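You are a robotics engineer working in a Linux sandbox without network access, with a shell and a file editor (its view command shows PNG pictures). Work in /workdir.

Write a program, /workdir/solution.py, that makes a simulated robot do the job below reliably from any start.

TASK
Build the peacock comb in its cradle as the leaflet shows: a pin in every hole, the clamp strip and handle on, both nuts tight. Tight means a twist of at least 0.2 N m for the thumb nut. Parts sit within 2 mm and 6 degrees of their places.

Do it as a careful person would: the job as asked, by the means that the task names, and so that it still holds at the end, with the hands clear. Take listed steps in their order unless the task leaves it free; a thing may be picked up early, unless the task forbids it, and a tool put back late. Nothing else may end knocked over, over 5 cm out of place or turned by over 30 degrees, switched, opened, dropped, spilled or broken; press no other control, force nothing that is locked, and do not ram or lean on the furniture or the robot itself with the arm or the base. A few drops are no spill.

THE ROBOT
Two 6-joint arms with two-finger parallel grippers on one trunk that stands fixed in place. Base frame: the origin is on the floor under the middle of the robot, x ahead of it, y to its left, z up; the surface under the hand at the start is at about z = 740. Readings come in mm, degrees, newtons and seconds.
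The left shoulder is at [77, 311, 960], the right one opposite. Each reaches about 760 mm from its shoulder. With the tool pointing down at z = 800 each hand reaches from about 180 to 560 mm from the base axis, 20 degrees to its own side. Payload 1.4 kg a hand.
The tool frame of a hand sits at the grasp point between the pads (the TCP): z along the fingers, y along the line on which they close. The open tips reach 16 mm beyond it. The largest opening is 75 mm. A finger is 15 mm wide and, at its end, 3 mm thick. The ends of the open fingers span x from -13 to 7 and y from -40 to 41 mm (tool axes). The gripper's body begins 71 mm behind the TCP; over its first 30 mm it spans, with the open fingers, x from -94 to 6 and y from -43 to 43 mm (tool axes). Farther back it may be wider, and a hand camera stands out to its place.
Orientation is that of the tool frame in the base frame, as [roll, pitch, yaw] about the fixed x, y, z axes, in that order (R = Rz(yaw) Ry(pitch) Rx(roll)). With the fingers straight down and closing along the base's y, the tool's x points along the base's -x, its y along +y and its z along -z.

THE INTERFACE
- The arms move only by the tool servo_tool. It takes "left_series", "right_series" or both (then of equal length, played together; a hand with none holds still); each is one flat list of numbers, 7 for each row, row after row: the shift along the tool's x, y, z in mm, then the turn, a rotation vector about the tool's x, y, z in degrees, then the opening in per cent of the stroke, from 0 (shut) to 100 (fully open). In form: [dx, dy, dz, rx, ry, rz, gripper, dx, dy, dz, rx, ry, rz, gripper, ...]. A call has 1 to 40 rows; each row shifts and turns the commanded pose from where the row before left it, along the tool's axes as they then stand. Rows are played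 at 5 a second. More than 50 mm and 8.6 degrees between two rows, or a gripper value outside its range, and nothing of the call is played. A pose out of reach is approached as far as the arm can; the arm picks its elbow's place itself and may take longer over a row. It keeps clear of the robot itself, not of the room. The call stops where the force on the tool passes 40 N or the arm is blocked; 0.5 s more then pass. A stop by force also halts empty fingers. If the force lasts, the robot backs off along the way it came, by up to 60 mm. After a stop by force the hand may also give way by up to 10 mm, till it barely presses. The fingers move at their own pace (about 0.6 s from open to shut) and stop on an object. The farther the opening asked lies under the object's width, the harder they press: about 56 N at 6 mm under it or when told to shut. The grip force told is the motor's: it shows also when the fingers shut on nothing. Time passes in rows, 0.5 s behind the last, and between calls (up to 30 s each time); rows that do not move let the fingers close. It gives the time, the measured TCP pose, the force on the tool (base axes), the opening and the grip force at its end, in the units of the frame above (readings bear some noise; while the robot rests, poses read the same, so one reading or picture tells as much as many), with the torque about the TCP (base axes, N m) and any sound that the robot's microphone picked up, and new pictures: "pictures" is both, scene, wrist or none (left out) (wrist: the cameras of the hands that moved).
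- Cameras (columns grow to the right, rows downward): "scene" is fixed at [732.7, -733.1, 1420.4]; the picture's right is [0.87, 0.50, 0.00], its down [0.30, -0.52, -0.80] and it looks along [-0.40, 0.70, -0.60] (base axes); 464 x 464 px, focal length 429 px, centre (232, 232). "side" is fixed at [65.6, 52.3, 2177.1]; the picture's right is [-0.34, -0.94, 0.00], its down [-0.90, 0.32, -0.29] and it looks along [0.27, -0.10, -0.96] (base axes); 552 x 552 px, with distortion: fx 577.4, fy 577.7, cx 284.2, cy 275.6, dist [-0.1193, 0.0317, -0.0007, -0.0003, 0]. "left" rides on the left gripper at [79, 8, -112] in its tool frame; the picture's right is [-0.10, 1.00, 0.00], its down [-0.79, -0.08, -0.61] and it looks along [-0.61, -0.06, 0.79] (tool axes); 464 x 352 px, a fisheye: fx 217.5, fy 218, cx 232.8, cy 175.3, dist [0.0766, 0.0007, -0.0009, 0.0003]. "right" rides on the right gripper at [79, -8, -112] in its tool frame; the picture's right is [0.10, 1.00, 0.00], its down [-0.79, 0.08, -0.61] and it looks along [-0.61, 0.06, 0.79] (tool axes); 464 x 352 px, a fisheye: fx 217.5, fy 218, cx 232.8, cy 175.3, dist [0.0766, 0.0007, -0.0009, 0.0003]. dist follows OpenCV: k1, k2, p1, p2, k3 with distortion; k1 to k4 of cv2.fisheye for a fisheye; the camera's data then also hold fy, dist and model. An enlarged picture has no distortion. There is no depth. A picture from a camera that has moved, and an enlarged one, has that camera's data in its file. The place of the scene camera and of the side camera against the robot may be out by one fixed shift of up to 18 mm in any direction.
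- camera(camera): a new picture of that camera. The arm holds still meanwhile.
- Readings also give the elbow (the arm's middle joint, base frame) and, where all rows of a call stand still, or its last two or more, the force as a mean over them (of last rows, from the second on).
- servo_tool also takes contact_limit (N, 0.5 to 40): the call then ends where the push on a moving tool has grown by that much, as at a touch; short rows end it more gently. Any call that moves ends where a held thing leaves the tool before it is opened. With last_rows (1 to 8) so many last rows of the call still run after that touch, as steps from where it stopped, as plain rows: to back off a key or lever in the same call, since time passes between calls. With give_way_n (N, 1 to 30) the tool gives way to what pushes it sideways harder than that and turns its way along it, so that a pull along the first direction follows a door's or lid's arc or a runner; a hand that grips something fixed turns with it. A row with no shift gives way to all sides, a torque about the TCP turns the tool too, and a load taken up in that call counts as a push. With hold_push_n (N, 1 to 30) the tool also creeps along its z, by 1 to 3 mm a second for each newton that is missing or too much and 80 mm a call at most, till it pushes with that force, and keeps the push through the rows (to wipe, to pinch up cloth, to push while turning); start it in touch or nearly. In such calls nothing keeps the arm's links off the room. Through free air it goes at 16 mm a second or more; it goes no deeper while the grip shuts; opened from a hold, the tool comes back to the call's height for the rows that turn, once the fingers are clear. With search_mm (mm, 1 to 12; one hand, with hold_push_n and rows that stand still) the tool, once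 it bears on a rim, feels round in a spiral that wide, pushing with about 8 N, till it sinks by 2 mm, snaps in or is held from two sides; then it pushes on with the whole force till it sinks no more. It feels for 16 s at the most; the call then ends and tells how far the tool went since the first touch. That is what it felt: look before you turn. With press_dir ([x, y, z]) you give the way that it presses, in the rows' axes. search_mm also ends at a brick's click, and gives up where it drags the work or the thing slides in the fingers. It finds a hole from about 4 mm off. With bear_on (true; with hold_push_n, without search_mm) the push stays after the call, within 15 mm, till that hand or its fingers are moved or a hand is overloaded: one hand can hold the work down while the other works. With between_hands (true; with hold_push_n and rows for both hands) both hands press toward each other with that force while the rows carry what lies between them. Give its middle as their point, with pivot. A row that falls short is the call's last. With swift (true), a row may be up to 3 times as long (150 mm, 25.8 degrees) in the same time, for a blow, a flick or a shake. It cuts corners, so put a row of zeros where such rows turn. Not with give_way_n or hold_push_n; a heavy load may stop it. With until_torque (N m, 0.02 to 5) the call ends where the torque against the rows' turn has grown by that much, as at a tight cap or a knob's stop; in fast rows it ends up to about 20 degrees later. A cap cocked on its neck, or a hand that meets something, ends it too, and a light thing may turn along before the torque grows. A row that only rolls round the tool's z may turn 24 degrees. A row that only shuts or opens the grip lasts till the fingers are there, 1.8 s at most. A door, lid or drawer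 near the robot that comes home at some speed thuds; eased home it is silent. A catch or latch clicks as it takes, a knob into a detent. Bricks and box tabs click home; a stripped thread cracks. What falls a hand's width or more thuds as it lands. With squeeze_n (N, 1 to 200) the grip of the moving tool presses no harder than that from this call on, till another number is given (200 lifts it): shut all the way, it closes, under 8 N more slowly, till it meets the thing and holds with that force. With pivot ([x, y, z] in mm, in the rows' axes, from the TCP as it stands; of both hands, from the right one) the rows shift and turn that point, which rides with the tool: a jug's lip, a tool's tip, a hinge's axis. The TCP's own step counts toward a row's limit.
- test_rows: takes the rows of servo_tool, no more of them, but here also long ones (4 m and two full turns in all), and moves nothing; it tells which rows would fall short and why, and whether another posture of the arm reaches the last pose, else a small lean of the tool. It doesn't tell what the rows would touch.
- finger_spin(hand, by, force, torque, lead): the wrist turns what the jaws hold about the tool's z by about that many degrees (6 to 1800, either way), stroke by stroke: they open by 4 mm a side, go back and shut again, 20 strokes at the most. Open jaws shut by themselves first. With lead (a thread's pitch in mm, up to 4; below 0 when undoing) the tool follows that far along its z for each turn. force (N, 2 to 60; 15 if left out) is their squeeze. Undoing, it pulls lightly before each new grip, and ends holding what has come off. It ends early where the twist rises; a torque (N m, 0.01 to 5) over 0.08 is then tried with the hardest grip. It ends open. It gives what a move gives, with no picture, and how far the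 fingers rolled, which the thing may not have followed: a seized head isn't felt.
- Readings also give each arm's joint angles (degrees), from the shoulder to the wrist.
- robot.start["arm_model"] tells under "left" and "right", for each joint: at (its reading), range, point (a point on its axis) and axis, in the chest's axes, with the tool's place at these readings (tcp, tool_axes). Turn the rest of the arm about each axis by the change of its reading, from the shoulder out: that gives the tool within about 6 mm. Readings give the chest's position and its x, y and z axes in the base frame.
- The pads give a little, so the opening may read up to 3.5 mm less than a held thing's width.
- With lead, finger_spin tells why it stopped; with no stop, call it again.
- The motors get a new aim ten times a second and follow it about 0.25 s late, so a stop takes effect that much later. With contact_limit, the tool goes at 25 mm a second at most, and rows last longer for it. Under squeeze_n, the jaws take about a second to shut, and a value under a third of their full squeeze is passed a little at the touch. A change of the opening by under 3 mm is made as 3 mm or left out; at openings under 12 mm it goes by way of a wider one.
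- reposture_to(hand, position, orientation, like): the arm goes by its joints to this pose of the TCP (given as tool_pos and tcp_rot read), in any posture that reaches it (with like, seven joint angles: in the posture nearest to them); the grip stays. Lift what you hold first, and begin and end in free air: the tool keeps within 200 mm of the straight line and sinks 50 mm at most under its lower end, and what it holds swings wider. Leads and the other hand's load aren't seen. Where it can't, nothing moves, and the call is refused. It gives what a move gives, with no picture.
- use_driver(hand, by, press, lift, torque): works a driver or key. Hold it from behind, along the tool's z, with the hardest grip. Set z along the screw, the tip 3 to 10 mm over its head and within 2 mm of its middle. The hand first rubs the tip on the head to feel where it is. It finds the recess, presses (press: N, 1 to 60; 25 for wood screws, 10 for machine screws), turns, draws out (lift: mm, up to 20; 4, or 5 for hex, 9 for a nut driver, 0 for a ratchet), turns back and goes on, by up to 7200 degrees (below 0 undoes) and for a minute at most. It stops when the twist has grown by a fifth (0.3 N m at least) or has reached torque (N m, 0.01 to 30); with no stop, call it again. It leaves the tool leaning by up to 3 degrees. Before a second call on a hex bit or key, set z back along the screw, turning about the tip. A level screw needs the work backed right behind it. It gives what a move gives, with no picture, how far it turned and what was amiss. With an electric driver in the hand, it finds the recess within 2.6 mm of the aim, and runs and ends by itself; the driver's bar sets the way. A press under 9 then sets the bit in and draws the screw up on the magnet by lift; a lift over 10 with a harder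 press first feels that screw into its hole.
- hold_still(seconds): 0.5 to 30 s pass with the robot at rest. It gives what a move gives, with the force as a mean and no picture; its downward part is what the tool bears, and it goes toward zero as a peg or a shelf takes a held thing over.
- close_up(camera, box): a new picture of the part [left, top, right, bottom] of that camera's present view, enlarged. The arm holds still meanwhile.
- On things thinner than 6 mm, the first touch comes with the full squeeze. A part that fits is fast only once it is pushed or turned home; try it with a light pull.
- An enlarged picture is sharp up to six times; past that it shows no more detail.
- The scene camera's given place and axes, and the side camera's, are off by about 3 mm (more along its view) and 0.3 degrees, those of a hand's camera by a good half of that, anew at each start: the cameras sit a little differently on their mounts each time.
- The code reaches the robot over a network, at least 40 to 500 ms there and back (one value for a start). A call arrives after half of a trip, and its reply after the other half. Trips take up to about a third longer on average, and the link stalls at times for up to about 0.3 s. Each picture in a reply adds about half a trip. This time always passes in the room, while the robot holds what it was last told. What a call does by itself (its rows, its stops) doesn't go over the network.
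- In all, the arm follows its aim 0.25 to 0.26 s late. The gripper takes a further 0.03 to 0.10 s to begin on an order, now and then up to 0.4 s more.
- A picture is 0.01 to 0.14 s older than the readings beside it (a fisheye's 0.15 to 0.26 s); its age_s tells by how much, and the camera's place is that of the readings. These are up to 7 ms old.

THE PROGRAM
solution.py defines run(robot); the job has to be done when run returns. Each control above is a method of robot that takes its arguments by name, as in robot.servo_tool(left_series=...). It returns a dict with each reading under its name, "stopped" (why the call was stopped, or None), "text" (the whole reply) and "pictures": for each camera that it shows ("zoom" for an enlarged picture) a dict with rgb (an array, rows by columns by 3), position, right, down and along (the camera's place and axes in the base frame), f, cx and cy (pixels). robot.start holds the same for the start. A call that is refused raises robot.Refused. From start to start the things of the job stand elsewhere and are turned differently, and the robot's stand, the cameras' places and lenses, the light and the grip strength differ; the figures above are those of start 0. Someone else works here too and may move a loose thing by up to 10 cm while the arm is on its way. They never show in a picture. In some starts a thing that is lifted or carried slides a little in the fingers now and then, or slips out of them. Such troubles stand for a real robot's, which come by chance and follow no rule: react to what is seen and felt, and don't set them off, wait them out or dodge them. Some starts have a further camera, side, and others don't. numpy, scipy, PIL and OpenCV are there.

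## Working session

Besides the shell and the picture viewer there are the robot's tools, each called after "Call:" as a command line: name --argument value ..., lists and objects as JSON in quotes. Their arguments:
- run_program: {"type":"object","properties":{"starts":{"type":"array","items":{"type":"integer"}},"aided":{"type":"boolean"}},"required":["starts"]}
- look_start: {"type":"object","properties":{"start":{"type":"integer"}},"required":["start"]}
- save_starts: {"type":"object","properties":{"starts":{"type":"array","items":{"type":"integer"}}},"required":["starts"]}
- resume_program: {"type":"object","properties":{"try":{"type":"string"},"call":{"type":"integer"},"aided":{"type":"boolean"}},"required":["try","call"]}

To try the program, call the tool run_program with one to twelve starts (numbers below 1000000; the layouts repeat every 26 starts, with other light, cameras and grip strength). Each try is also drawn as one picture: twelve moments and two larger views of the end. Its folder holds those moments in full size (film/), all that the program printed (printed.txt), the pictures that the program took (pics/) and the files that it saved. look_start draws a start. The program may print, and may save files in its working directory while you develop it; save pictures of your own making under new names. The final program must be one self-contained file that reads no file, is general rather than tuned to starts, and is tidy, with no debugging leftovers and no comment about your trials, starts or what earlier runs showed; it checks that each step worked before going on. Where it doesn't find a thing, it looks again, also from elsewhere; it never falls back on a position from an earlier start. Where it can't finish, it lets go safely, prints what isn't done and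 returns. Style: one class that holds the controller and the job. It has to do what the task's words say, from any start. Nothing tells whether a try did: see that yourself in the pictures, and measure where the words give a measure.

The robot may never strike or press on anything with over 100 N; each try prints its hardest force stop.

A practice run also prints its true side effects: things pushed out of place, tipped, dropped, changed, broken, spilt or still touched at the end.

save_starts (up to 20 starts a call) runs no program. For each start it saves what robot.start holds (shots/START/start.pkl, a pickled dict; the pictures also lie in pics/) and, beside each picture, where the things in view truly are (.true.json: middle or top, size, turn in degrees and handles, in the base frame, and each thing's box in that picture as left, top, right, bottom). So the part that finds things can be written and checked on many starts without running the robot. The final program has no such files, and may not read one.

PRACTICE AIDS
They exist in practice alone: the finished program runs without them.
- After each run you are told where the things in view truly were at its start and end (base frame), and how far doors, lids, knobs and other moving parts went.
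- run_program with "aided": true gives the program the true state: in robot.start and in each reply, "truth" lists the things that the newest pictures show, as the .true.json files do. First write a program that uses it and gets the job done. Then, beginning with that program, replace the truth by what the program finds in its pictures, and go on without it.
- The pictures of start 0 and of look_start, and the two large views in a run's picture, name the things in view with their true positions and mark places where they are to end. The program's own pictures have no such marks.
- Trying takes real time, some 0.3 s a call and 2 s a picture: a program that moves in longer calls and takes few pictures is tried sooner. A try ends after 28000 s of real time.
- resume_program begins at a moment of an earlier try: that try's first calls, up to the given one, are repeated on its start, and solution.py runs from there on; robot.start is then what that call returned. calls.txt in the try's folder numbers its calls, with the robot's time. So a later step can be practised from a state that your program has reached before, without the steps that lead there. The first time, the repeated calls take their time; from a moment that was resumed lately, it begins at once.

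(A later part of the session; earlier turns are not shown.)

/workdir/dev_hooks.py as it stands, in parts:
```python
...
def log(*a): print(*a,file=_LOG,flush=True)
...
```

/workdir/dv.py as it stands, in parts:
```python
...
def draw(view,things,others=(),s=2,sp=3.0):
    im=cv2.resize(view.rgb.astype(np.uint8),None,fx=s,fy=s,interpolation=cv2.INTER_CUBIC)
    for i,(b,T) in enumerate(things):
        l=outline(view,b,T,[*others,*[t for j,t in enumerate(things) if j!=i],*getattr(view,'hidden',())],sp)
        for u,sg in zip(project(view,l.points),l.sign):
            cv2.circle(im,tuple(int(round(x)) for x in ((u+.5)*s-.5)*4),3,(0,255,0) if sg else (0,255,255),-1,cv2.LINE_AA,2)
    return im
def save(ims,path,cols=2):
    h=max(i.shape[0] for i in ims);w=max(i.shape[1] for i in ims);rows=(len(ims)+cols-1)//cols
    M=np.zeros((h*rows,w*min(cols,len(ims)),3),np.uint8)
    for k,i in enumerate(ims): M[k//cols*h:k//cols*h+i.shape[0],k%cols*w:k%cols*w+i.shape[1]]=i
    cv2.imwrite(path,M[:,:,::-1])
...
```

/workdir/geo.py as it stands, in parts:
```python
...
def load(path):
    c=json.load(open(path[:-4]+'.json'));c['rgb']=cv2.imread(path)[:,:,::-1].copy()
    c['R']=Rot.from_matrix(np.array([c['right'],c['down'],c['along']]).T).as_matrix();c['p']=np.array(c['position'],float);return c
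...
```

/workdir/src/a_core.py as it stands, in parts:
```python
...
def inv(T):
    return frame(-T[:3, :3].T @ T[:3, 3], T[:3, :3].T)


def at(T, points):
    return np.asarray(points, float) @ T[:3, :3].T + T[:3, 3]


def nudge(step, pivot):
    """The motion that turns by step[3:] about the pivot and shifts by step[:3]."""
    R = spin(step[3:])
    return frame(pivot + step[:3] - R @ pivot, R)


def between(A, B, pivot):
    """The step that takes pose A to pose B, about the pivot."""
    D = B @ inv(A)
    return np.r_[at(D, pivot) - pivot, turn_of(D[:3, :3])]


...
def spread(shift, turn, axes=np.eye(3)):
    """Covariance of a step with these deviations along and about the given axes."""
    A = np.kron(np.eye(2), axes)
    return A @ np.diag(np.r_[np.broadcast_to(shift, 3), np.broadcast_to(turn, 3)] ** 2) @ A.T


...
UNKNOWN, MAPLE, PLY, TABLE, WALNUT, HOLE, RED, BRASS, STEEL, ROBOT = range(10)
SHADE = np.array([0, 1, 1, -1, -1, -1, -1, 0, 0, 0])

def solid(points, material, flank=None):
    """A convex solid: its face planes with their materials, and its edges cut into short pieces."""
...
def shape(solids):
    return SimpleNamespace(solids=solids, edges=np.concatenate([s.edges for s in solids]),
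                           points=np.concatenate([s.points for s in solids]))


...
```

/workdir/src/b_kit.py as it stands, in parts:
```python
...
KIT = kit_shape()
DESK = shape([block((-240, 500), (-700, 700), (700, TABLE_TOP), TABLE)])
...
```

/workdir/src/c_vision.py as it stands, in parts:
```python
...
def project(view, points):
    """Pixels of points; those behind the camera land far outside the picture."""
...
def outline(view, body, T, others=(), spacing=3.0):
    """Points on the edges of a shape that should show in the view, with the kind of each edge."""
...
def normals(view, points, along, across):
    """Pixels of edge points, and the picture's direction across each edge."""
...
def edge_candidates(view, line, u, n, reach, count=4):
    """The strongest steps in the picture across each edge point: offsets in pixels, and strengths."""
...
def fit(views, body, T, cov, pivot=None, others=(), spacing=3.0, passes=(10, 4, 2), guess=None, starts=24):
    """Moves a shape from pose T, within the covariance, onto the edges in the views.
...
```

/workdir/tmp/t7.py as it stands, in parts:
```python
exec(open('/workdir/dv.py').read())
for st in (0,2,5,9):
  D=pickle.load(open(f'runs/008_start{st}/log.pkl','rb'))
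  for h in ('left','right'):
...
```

View /workdir/tmp/a.png

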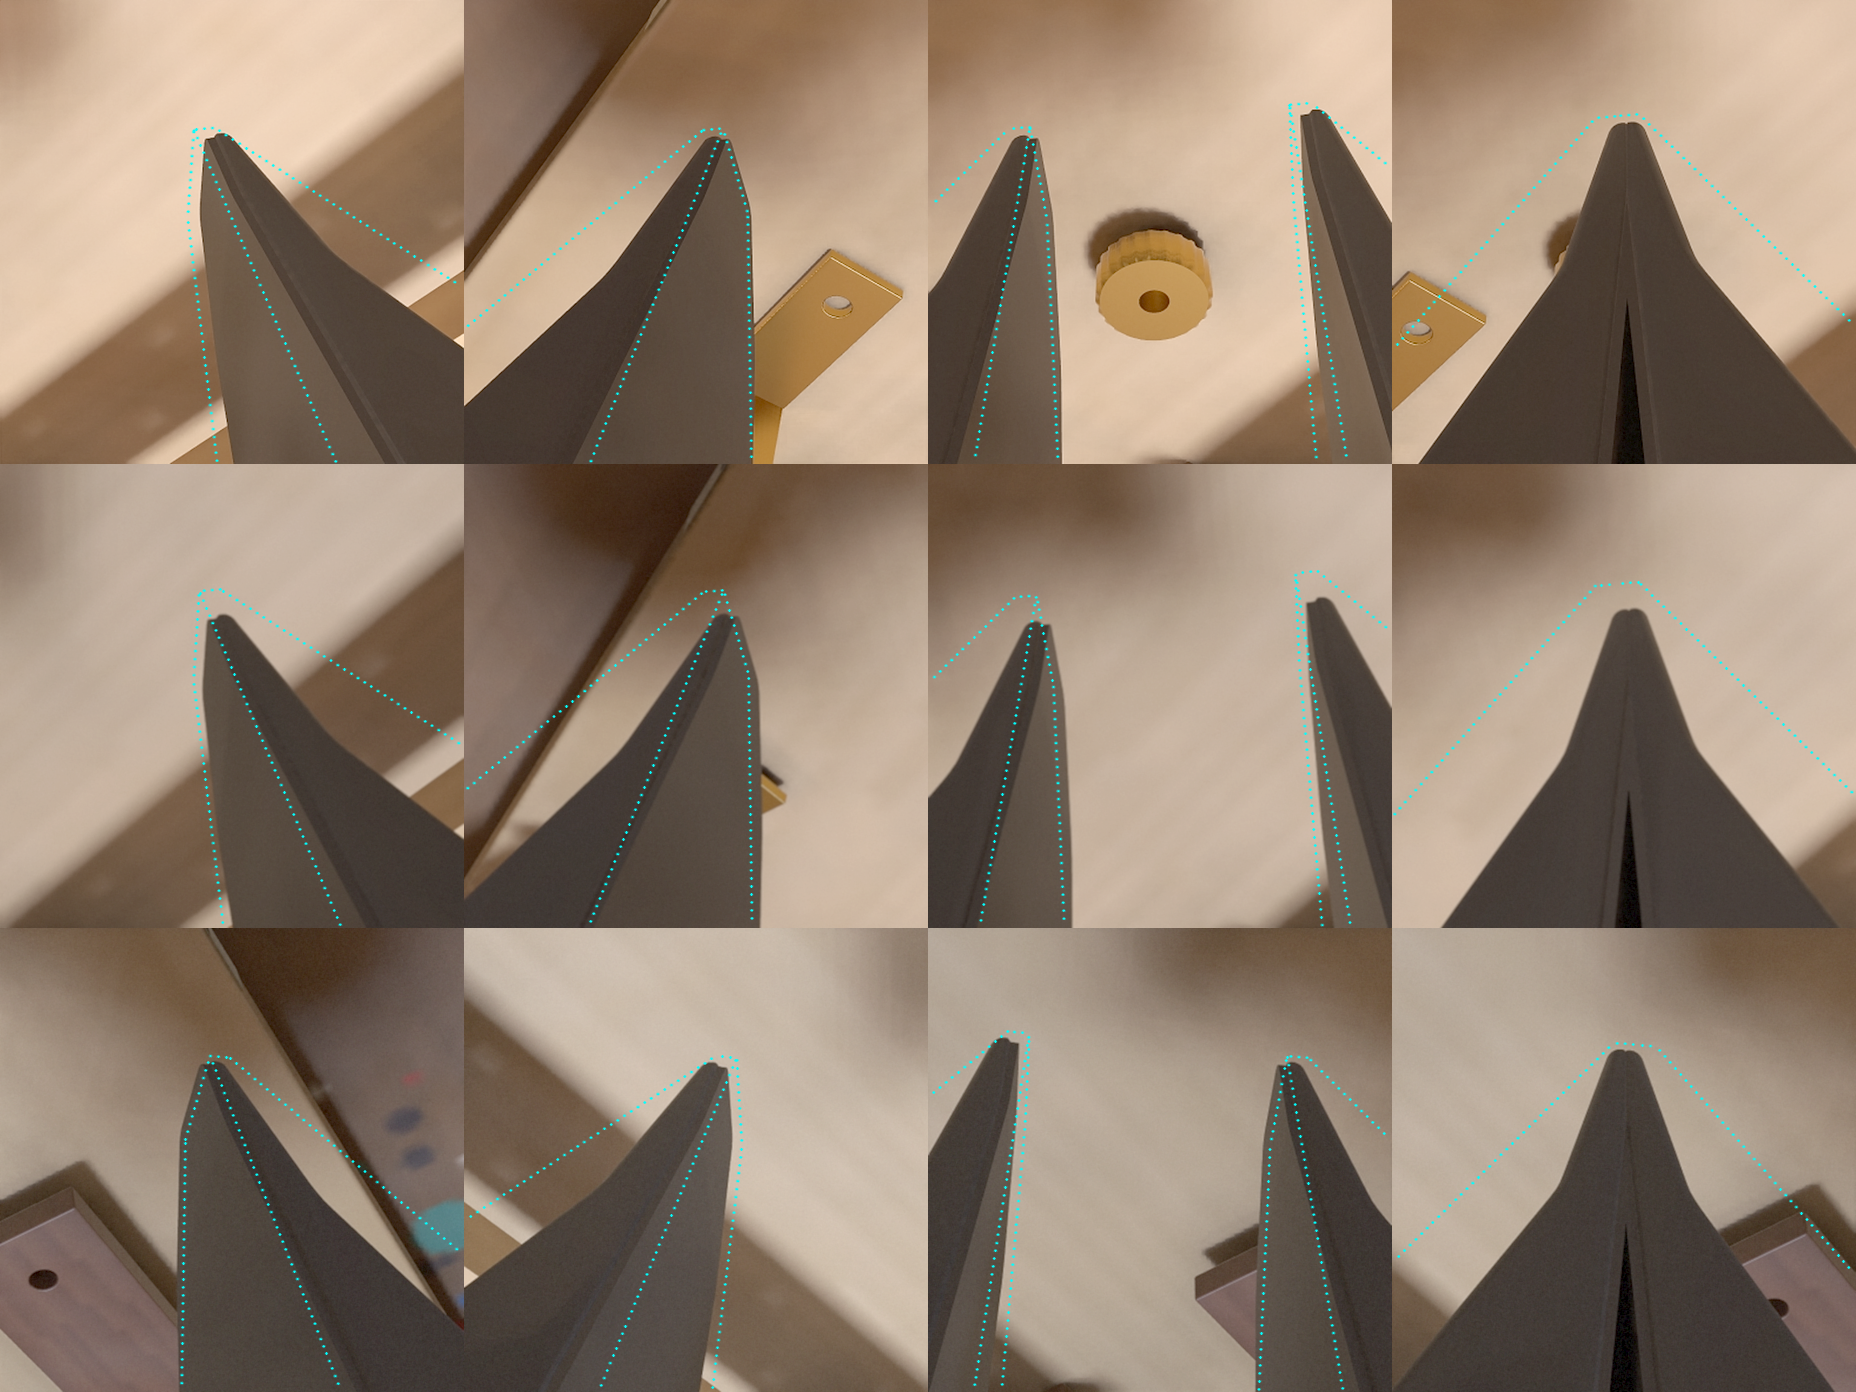

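```bash
cd /workdir && sed -i 's/SHADE = np.array(\[0, 1, 1, -1, -1, -1, -1, 0, 0, 0\])/SHADE = np.array([0, 1, 1, -1, -1, -1, -1, 0, 0, -1])/' src/a_core.py && cat > tmp/t9.py <<'EOF'
exec(open('/workdir/dv.py').read())
from scipy.optimize import least_squares
I=np.eye(4)
def secs(p,gap,s):
    xb,t0,zk,t1,slope,t2,y0,tb=p
    L=lambda z,t:[(x,s*(y+gap/2+y0),z) for x,tt in ((7,t),(xb-slope*(15.7-z),min(t,tb))) for y in (0,tt)]
    return [L(15.7,t0)+L(zk,t1),L(zk,t1)+L(-30,t2)]
def fing(p,gap): return shape([solid(q,ROBOT) for s in (1,-1) for q in secs(p,gap,s)])
p=np.array([-5.7,1.5,-8,6.3,.9,19,0,1.5]);H=[]
for st in (0,2,5,9):
    D=pickle.load(open(f'runs/008_start{st}/log.pkl','rb'))
    for h in ('left','right'):
        V=[]
        for d in D:
            if d['kind']=='finger' and d['h']==h:
                v=d['view'];v.hidden=[];v.pose=inv(d['T'])@v.pose;v.gap=d['gap'];v.oth=[(KIT,inv(d['T'])),(DESK,inv(d['T']))];V.append(v)
        H.append(SimpleNamespace(V=V,T=I,name=(st,h)))
for h in H:
    r=fit(h.V[:2],fing(p,h.V[0].gap),I,spread(2,.2),np.array([79,0,-112.]),h.V[0].oth,spacing=5,passes=(36,12,5));h.T=r.pose
for it in range(3):
    for h in H:
        h.pts=[]
        for v in h.V:
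            l=outline(v,fing(p,v.gap),h.T,v.oth,5);u,n=normals(v,l.points,l.along,l.across);pl,sg=edge_candidates(v,l,u,n,(14,7,4)[it])
            ok=(sg[:,0]>.6)&(l.sign!=0);h.pts.append((u+n*pl[:,:1])[ok])
    def res(x):
        out=[]
        for k,h in enumerate(H):
            T=nudge(x[8+6*k:14+6*k],np.array([79,0,-112.]))
            for v,P in zip(h.V,h.pts):
                if not len(P): continue
                ds=[]
                for s in (1,-1):
                    for q in secs(x[:8],v.gap,s):
                        e=ConvexHull(project(v,at(T,q))).equations;ds.append((P@e[:,:2].T+e[:,2]).max(1))
                out.append(np.min(ds,0))
            out.append(x[8+6*k:14+6*k]/[2,2,2,.2,.2,.2]*3)
        return np.concatenate(out)
    x=np.r_[p,np.concatenate([between(I,h.T,np.array([79,0,-112.])) for h in H])]
    s=least_squares(res,x,loss='cauchy',f_scale=1,max_nfev=8);p=s.x[:8]
    for k,h in enumerate(H): h.T=nudge(s.x[8+6*k:14+6*k],np.array([79,0,-112.]))
    print(p,np.median(np.abs(s.fun)))
ims=[]
for h in H:
    r=fit(h.V[:2],fing(p,h.V[0].gap),I,spread(2,.2),np.array([79,0,-112.]),h.V[0].oth,spacing=5,passes=(36,12,4))
    print(h.name,between(I,h.T,np.array([7,0,10.])),'| fit',between(I,r.pose,np.array([7,0,10.])),r.found,np.sqrt(np.diag(r.cov)))
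for h in H[::3]:
    for v in h.V: v.rgb=(v.rgb/255)**.6*255;ims.append(draw(v,[(fing(p,v.gap),h.T)],s=1,sp=8))
save(ims,'tmp/a.png',4)
EOF
time python3 tmp/t9.py
```

```text
[ -6.28   1.35 -11.7    6.72   0.76  17.09   0.08  22.39] 0.8559444166800745
[ -6.22   1.55 -14.85   7.11   0.78  16.92   0.04  29.35] 0.6009898521185448
[ -6.2    1.6  -15.04   7.18   0.78  16.73   0.05  25.81] 0.48205399303246566
(0, 'left') [ 1.1   0.83 -0.93 -0.37  0.01 -0.68] | fit [ 1.04  1.03 -0.92  0.08  0.06 -0.18] 0.36923280410291254 [0.18 0.27 0.13 0.07 0.1  0.08]
(0, 'right') [0.21 0.83 0.56 0.28 0.01 0.27] | fit [ 0.15  0.68  0.57 -0.05  0.01 -0.07] 0.34699197733107395 [0.19 0.27 0.14 0.07 0.1  0.08]
(2, 'left') [ 1.61 -0.54 -1.3  -0.29  0.2  -0.42] | fit [ 1.49 -0.33 -1.23  0.09  0.04  0.02] 0.37212250113193135 [0.17 0.24 0.12 0.06 0.09 0.07]
(2, 'right') [0.89 0.71 0.38 0.22 0.28 0.48] | fit [ 0.76  0.49  0.47 -0.15  0.19 -0.01] 0.35642441892412235 [0.16 0.22 0.12 0.06 0.09 0.07]
(5, 'left') [-2.02  0.86  0.1  -0.51  0.35 -0.53] | fit [-2.11  1.06  0.16 -0.07  0.18  0.  ] 0.335364562212298 [0.18 0.26 0.13 0.07 0.09 0.08]
(5, 'right') [-1.52 -0.22  3.18  0.71 -0.78  0.46] | fit [-1.52 -0.41  3.13  0.05  0.12  0.04] 0.32394419608625763 [0.16 0.22 0.11 0.06 0.09 0.07]
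(9, 'left') [-0.68 -0.28  0.55 -0.33  0.39 -0.67] | fit [-0.85 -0.05  0.68  0.12  0.18 -0.1 ] 0.3430488069969986 [0.19 0.27 0.14 0.07 0.1  0.08]
(9, 'right') [ 0.59 -0.85  0.09  0.5   0.04  0.44] | fit [ 0.52 -1.05  0.12  0.05  0.13 -0.04] 0.3567790713755866 [0.17 0.24 0.12 0.06 0.09 0.07]
real	0m12.339s
user	0m13.416s
sys	0m0.391s
```

View /workdir/tmp/a.png

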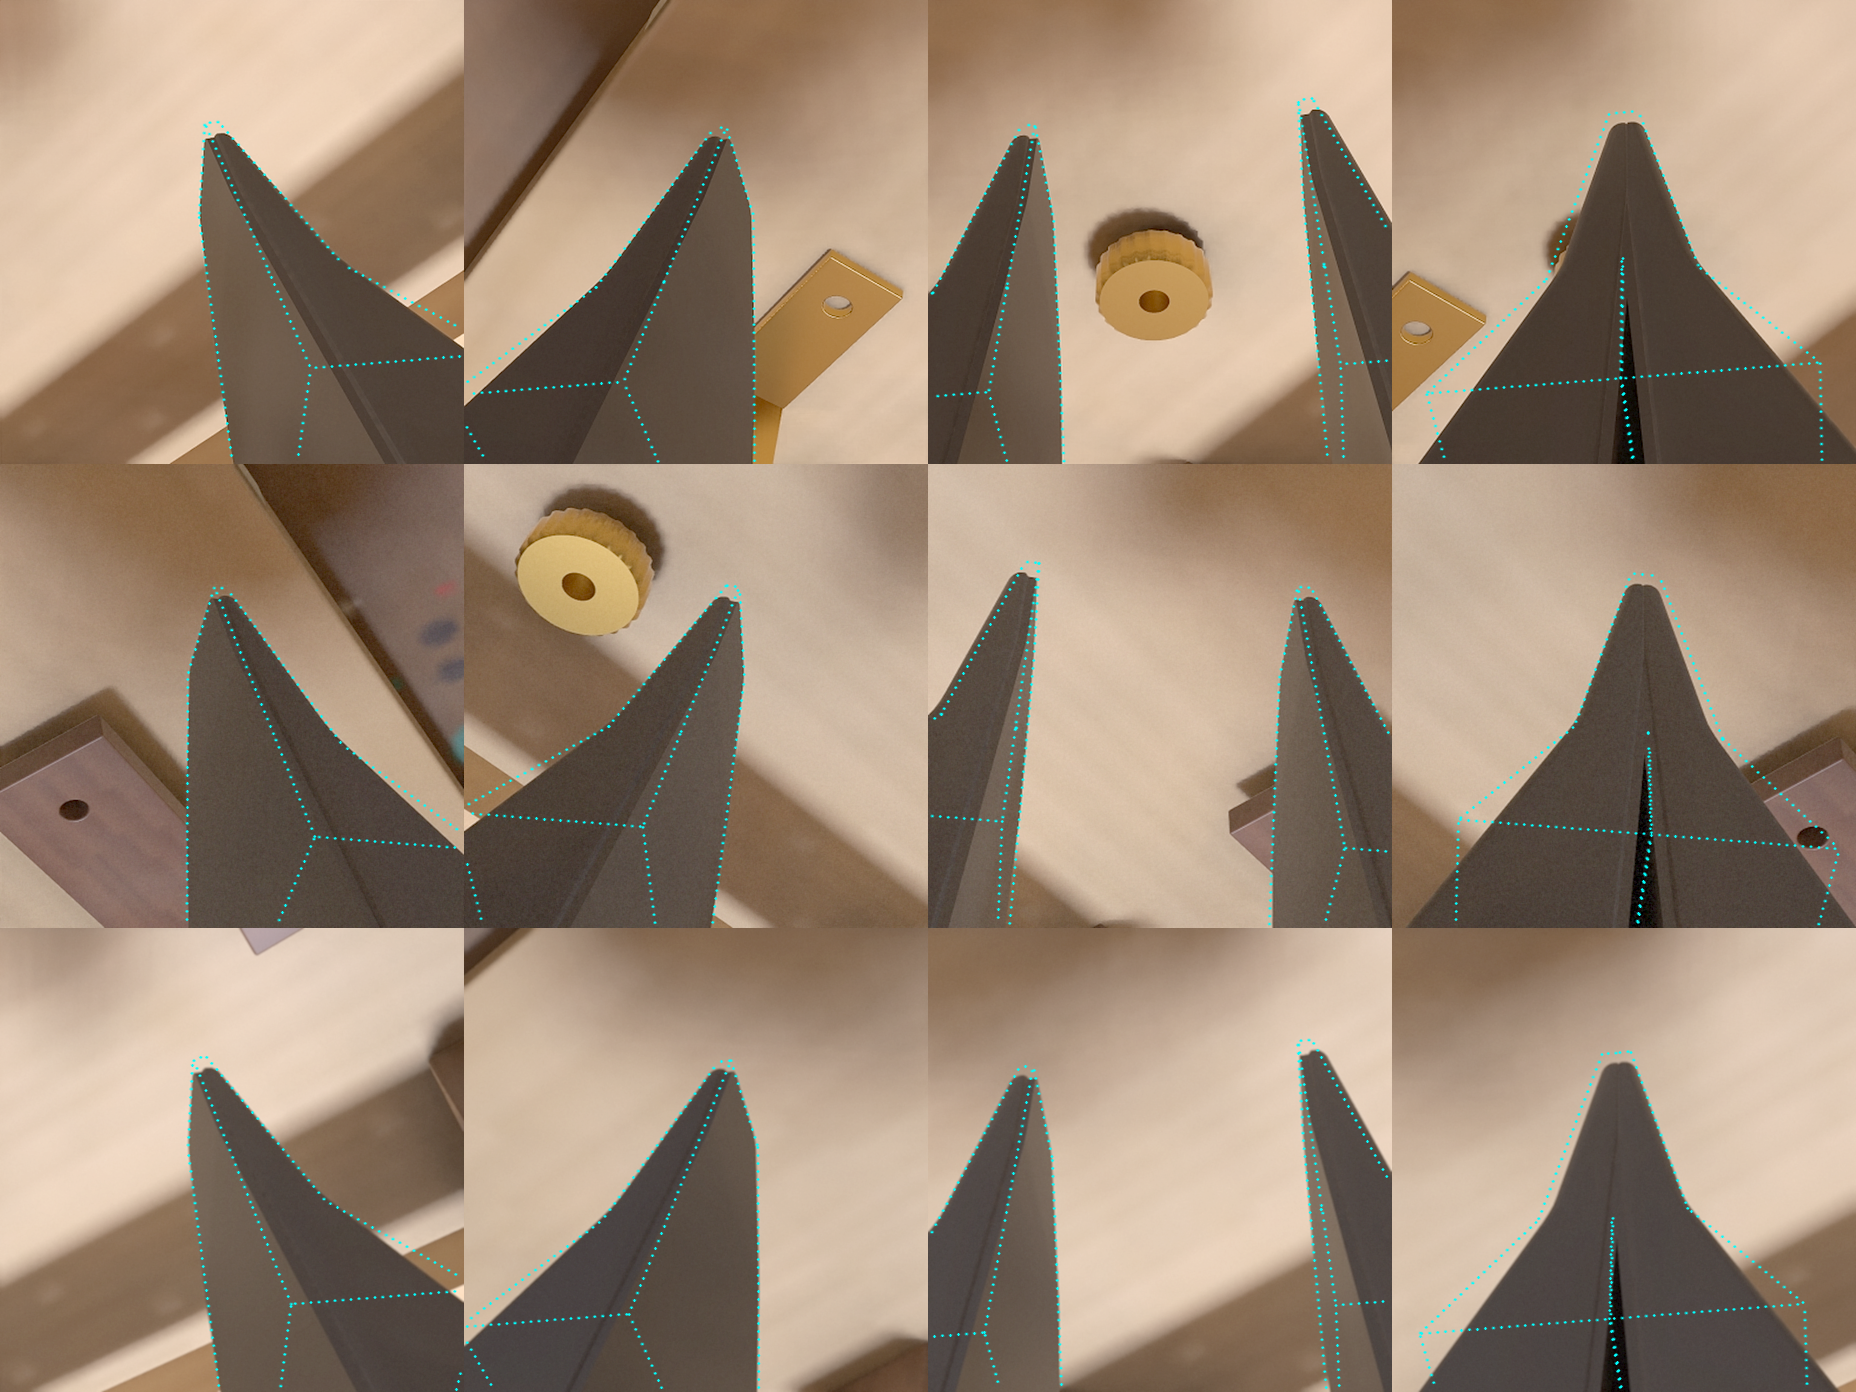

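```bash
cd /workdir && python3 - <<'EOF'
s=open('tmp/t9.py').read()
s=s.replace("xb,t0,zk,t1,slope,t2,y0,tb=p","xb,t0,zk,t1,slope,t2,y0,xf=p;tb=99")
s=s.replace("((7,t),(xb-slope*(15.7-z),min(t,tb)))","((xf,t),(xb-slope*(15.7-z),min(t,2.)))").replace("np.array([-5.7,1.5,-8,6.3,.9,19,0,1.5])","np.array([-6.2,1.5,-13,7,.8,16.7,0,5.7])")
open('tmp/t9.py','w').write(s)
EOF
python3 tmp/t9.py
```

```text
[ -7.68   1.22 -13.43   6.64   0.78  13.95   0.01   5.78] 0.7224583847672505
[ -3.51   1.35 -14.16   6.46   0.8   12.99  -0.07  10.07] 0.5619107525864138
[ -3.24   1.33 -14.29   6.41   0.81  12.82  -0.05  10.23] 0.44356633998364714
(0, 'left') [-1.66  1.13 -1.37  0.21 -0.86  0.02] | fit [-1.61  1.09 -1.16  0.12 -0.68 -0.12] 0.4420542009201764 [0.12 0.23 0.09 0.05 0.07 0.08]
(0, 'right') [-2.55  0.55  0.12 -0.29 -0.91 -0.41] | fit [-2.49  0.63  0.33 -0.09 -0.72 -0.13] 0.42749294817394273 [0.13 0.24 0.1  0.05 0.07 0.08]
(2, 'left') [-1.09 -0.24 -1.65  0.28 -0.45  0.27] | fit [-1.11 -0.27 -1.53  0.11 -0.45  0.06] 0.41526946498337475 [0.12 0.2  0.09 0.05 0.07 0.07]
(2, 'right') [-1.92  0.41  0.05 -0.32 -0.59 -0.22] | fit [-1.85  0.46  0.21 -0.19 -0.41 -0.02] 0.43170950028131816 [0.13 0.2  0.09 0.05 0.07 0.07]
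(5, 'left') [-4.74  1.15 -0.27  0.04 -0.58  0.17] | fit [-4.72  1.11 -0.09 -0.02 -0.48  0.06] 0.4302519020201559 [0.13 0.22 0.1  0.05 0.07 0.08]
(5, 'right') [-4.12 -0.53  2.58 -0.1  -0.5  -0.17] | fit [-4.08 -0.45  2.82 -0.06 -0.23  0.01] 0.4189391017352174 [0.13 0.17 0.09 0.04 0.07 0.06]
(9, 'left') [-3.44  0.03  0.17  0.24 -0.47  0.04] | fit [-3.43 -0.01  0.39  0.13 -0.38 -0.11] 0.4372418748724978 [0.13 0.23 0.1  0.05 0.07 0.08]
(9, 'right') [-2.17 -1.15 -0.3  -0.08 -0.73 -0.28] | fit [-2.11 -1.08 -0.14  0.05 -0.55 -0.07] 0.4202738255280222 [0.13 0.2  0.09 0.05 0.07 0.07]
```

View /workdir/tmp/a.png

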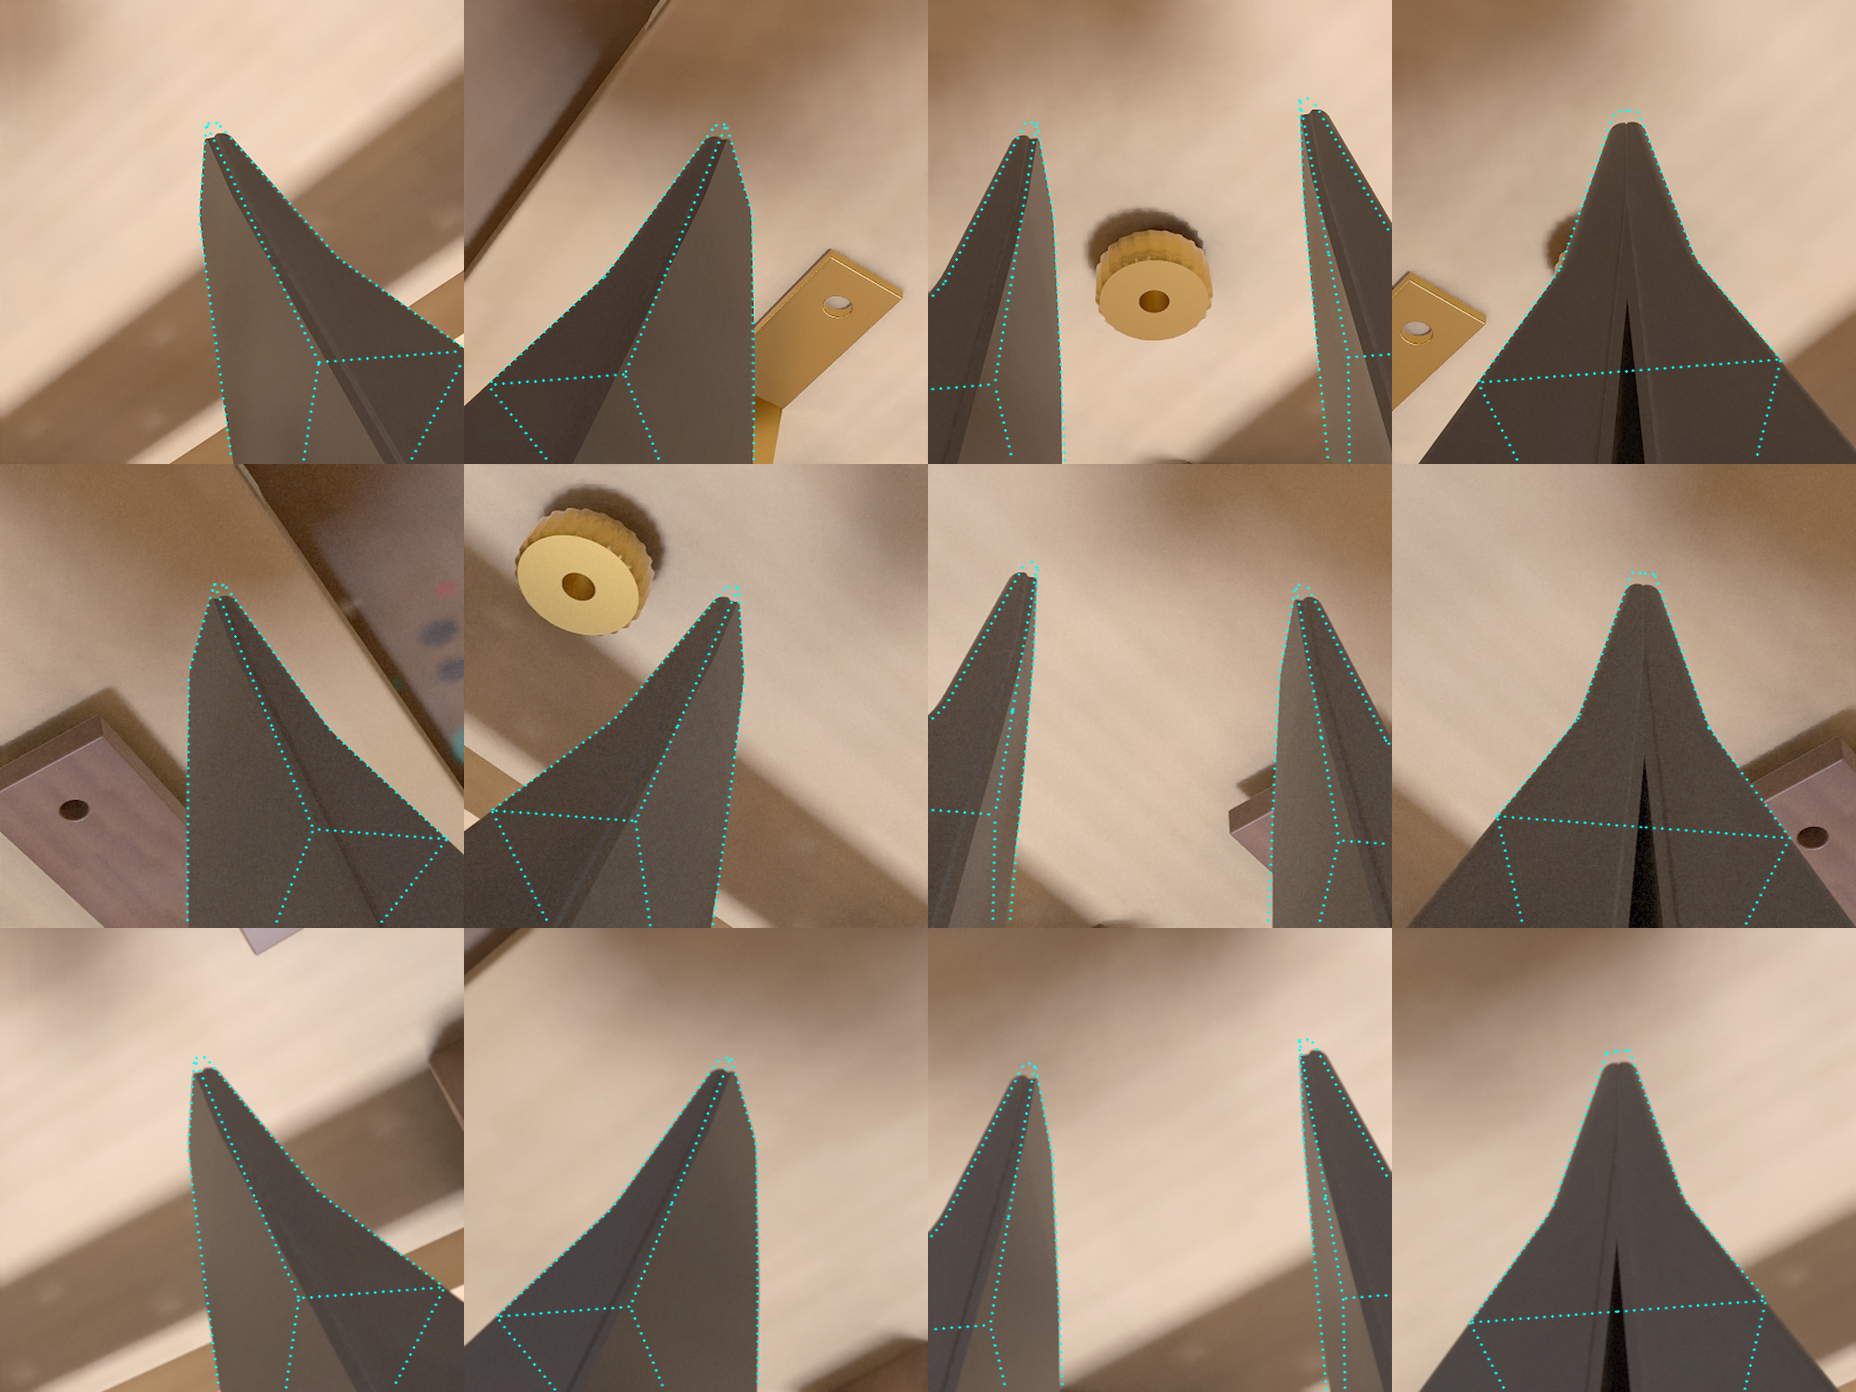

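```bash
cd /workdir && python3 - <<'EOF'
s=open('tmp/t9.py').read()
s=s.replace("y0,xf=p;tb=99","y0,zt=p;xf=7").replace("L(15.7,t0)","L(zt,t0)").replace("np.array([-6.2,1.5,-13,7,.8,16.7,0,5.7])","np.array([-6.,1.7,-14,6.4,.8,12.8,0,13.5])")
s=s.replace("x[8+6*k:14+6*k]/[2,2,2,.2,.2,.2]*3","x[8+6*k:14+6*k]/[2,2,2,.2,.2,.2]*.7").replace("return np.concatenate(out)","out.append(np.repeat(x[8:].reshape(-1,6).mean(0)/[.6,.6,.6,.05,.05,.05]*.3,100))\n        return np.concatenate(out)")
open('tmp/t9.py','w').write(s)
EOF
python3 tmp/t9.py; python3 -c "
import cv2
a=cv2.imread('/workdir/tmp/a.png');cv2.imwrite('/workdir/tmp/a.png',a[60:464])"
```

```text
[ -7.76   1.03 -13.94   6.36   0.79  13.07   0.02  16.57] 0.5401528641014579
[ -7.5    1.13 -13.73   6.37   0.79  13.16  -0.    16.57] 0.4426471427358119
[ -7.5    1.1  -13.7    6.33   0.79  13.14   0.    16.52] 0.42842712370929803
(0, 'left') [ 1.82  1.14 -1.92  0.24 -0.33  0.06] | fit [ 1.76  1.11 -1.81  0.15 -0.43 -0.07] 0.4400227609762779 [0.12 0.23 0.1  0.05 0.07 0.08]
(0, 'right') [ 0.99  0.54 -0.44 -0.3  -0.28 -0.41] | fit [ 0.89  0.63 -0.32 -0.07 -0.45 -0.09] 0.428431880110035 [0.13 0.24 0.1  0.05 0.07 0.08]
(2, 'left') [ 2.44 -0.23 -2.25  0.31  0.16  0.32] | fit [ 2.26 -0.26 -2.21  0.12 -0.19  0.08] 0.39888174616684213 [0.12 0.2  0.09 0.05 0.07 0.07]
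(2, 'right') [ 1.64  0.4  -0.54 -0.34  0.07 -0.22] | fit [ 1.52  0.44 -0.45 -0.2  -0.16 -0.05] 0.42131909701408277 [0.13 0.19 0.1  0.05 0.07 0.06]
(5, 'left') [-1.26  1.16 -0.82  0.07 -0.04  0.21] | fit [-1.34  1.1  -0.77 -0.03 -0.21  0.03] 0.4272794970612187 [0.13 0.22 0.1  0.05 0.07 0.08]
(5, 'right') [-0.65 -0.51  2.04 -0.13  0.07 -0.15] | fit [-0.71 -0.48  2.14 -0.1   0.04 -0.05] 0.41058678851454794 [0.13 0.17 0.1  0.04 0.07 0.06]
(9, 'left') [ 0.07  0.03 -0.36  0.27  0.13  0.1 ] | fit [-0.07  0.01 -0.27  0.16 -0.13 -0.05] 0.4221851034357255 [0.13 0.23 0.1  0.05 0.07 0.08]
(9, 'right') [ 1.35 -1.16 -0.87 -0.1  -0.11 -0.28] | fit [ 1.27 -1.11 -0.8   0.01 -0.28 -0.12] 0.41364937607848085 [0.13 0.2  0.1  0.05 0.07 0.07]
```

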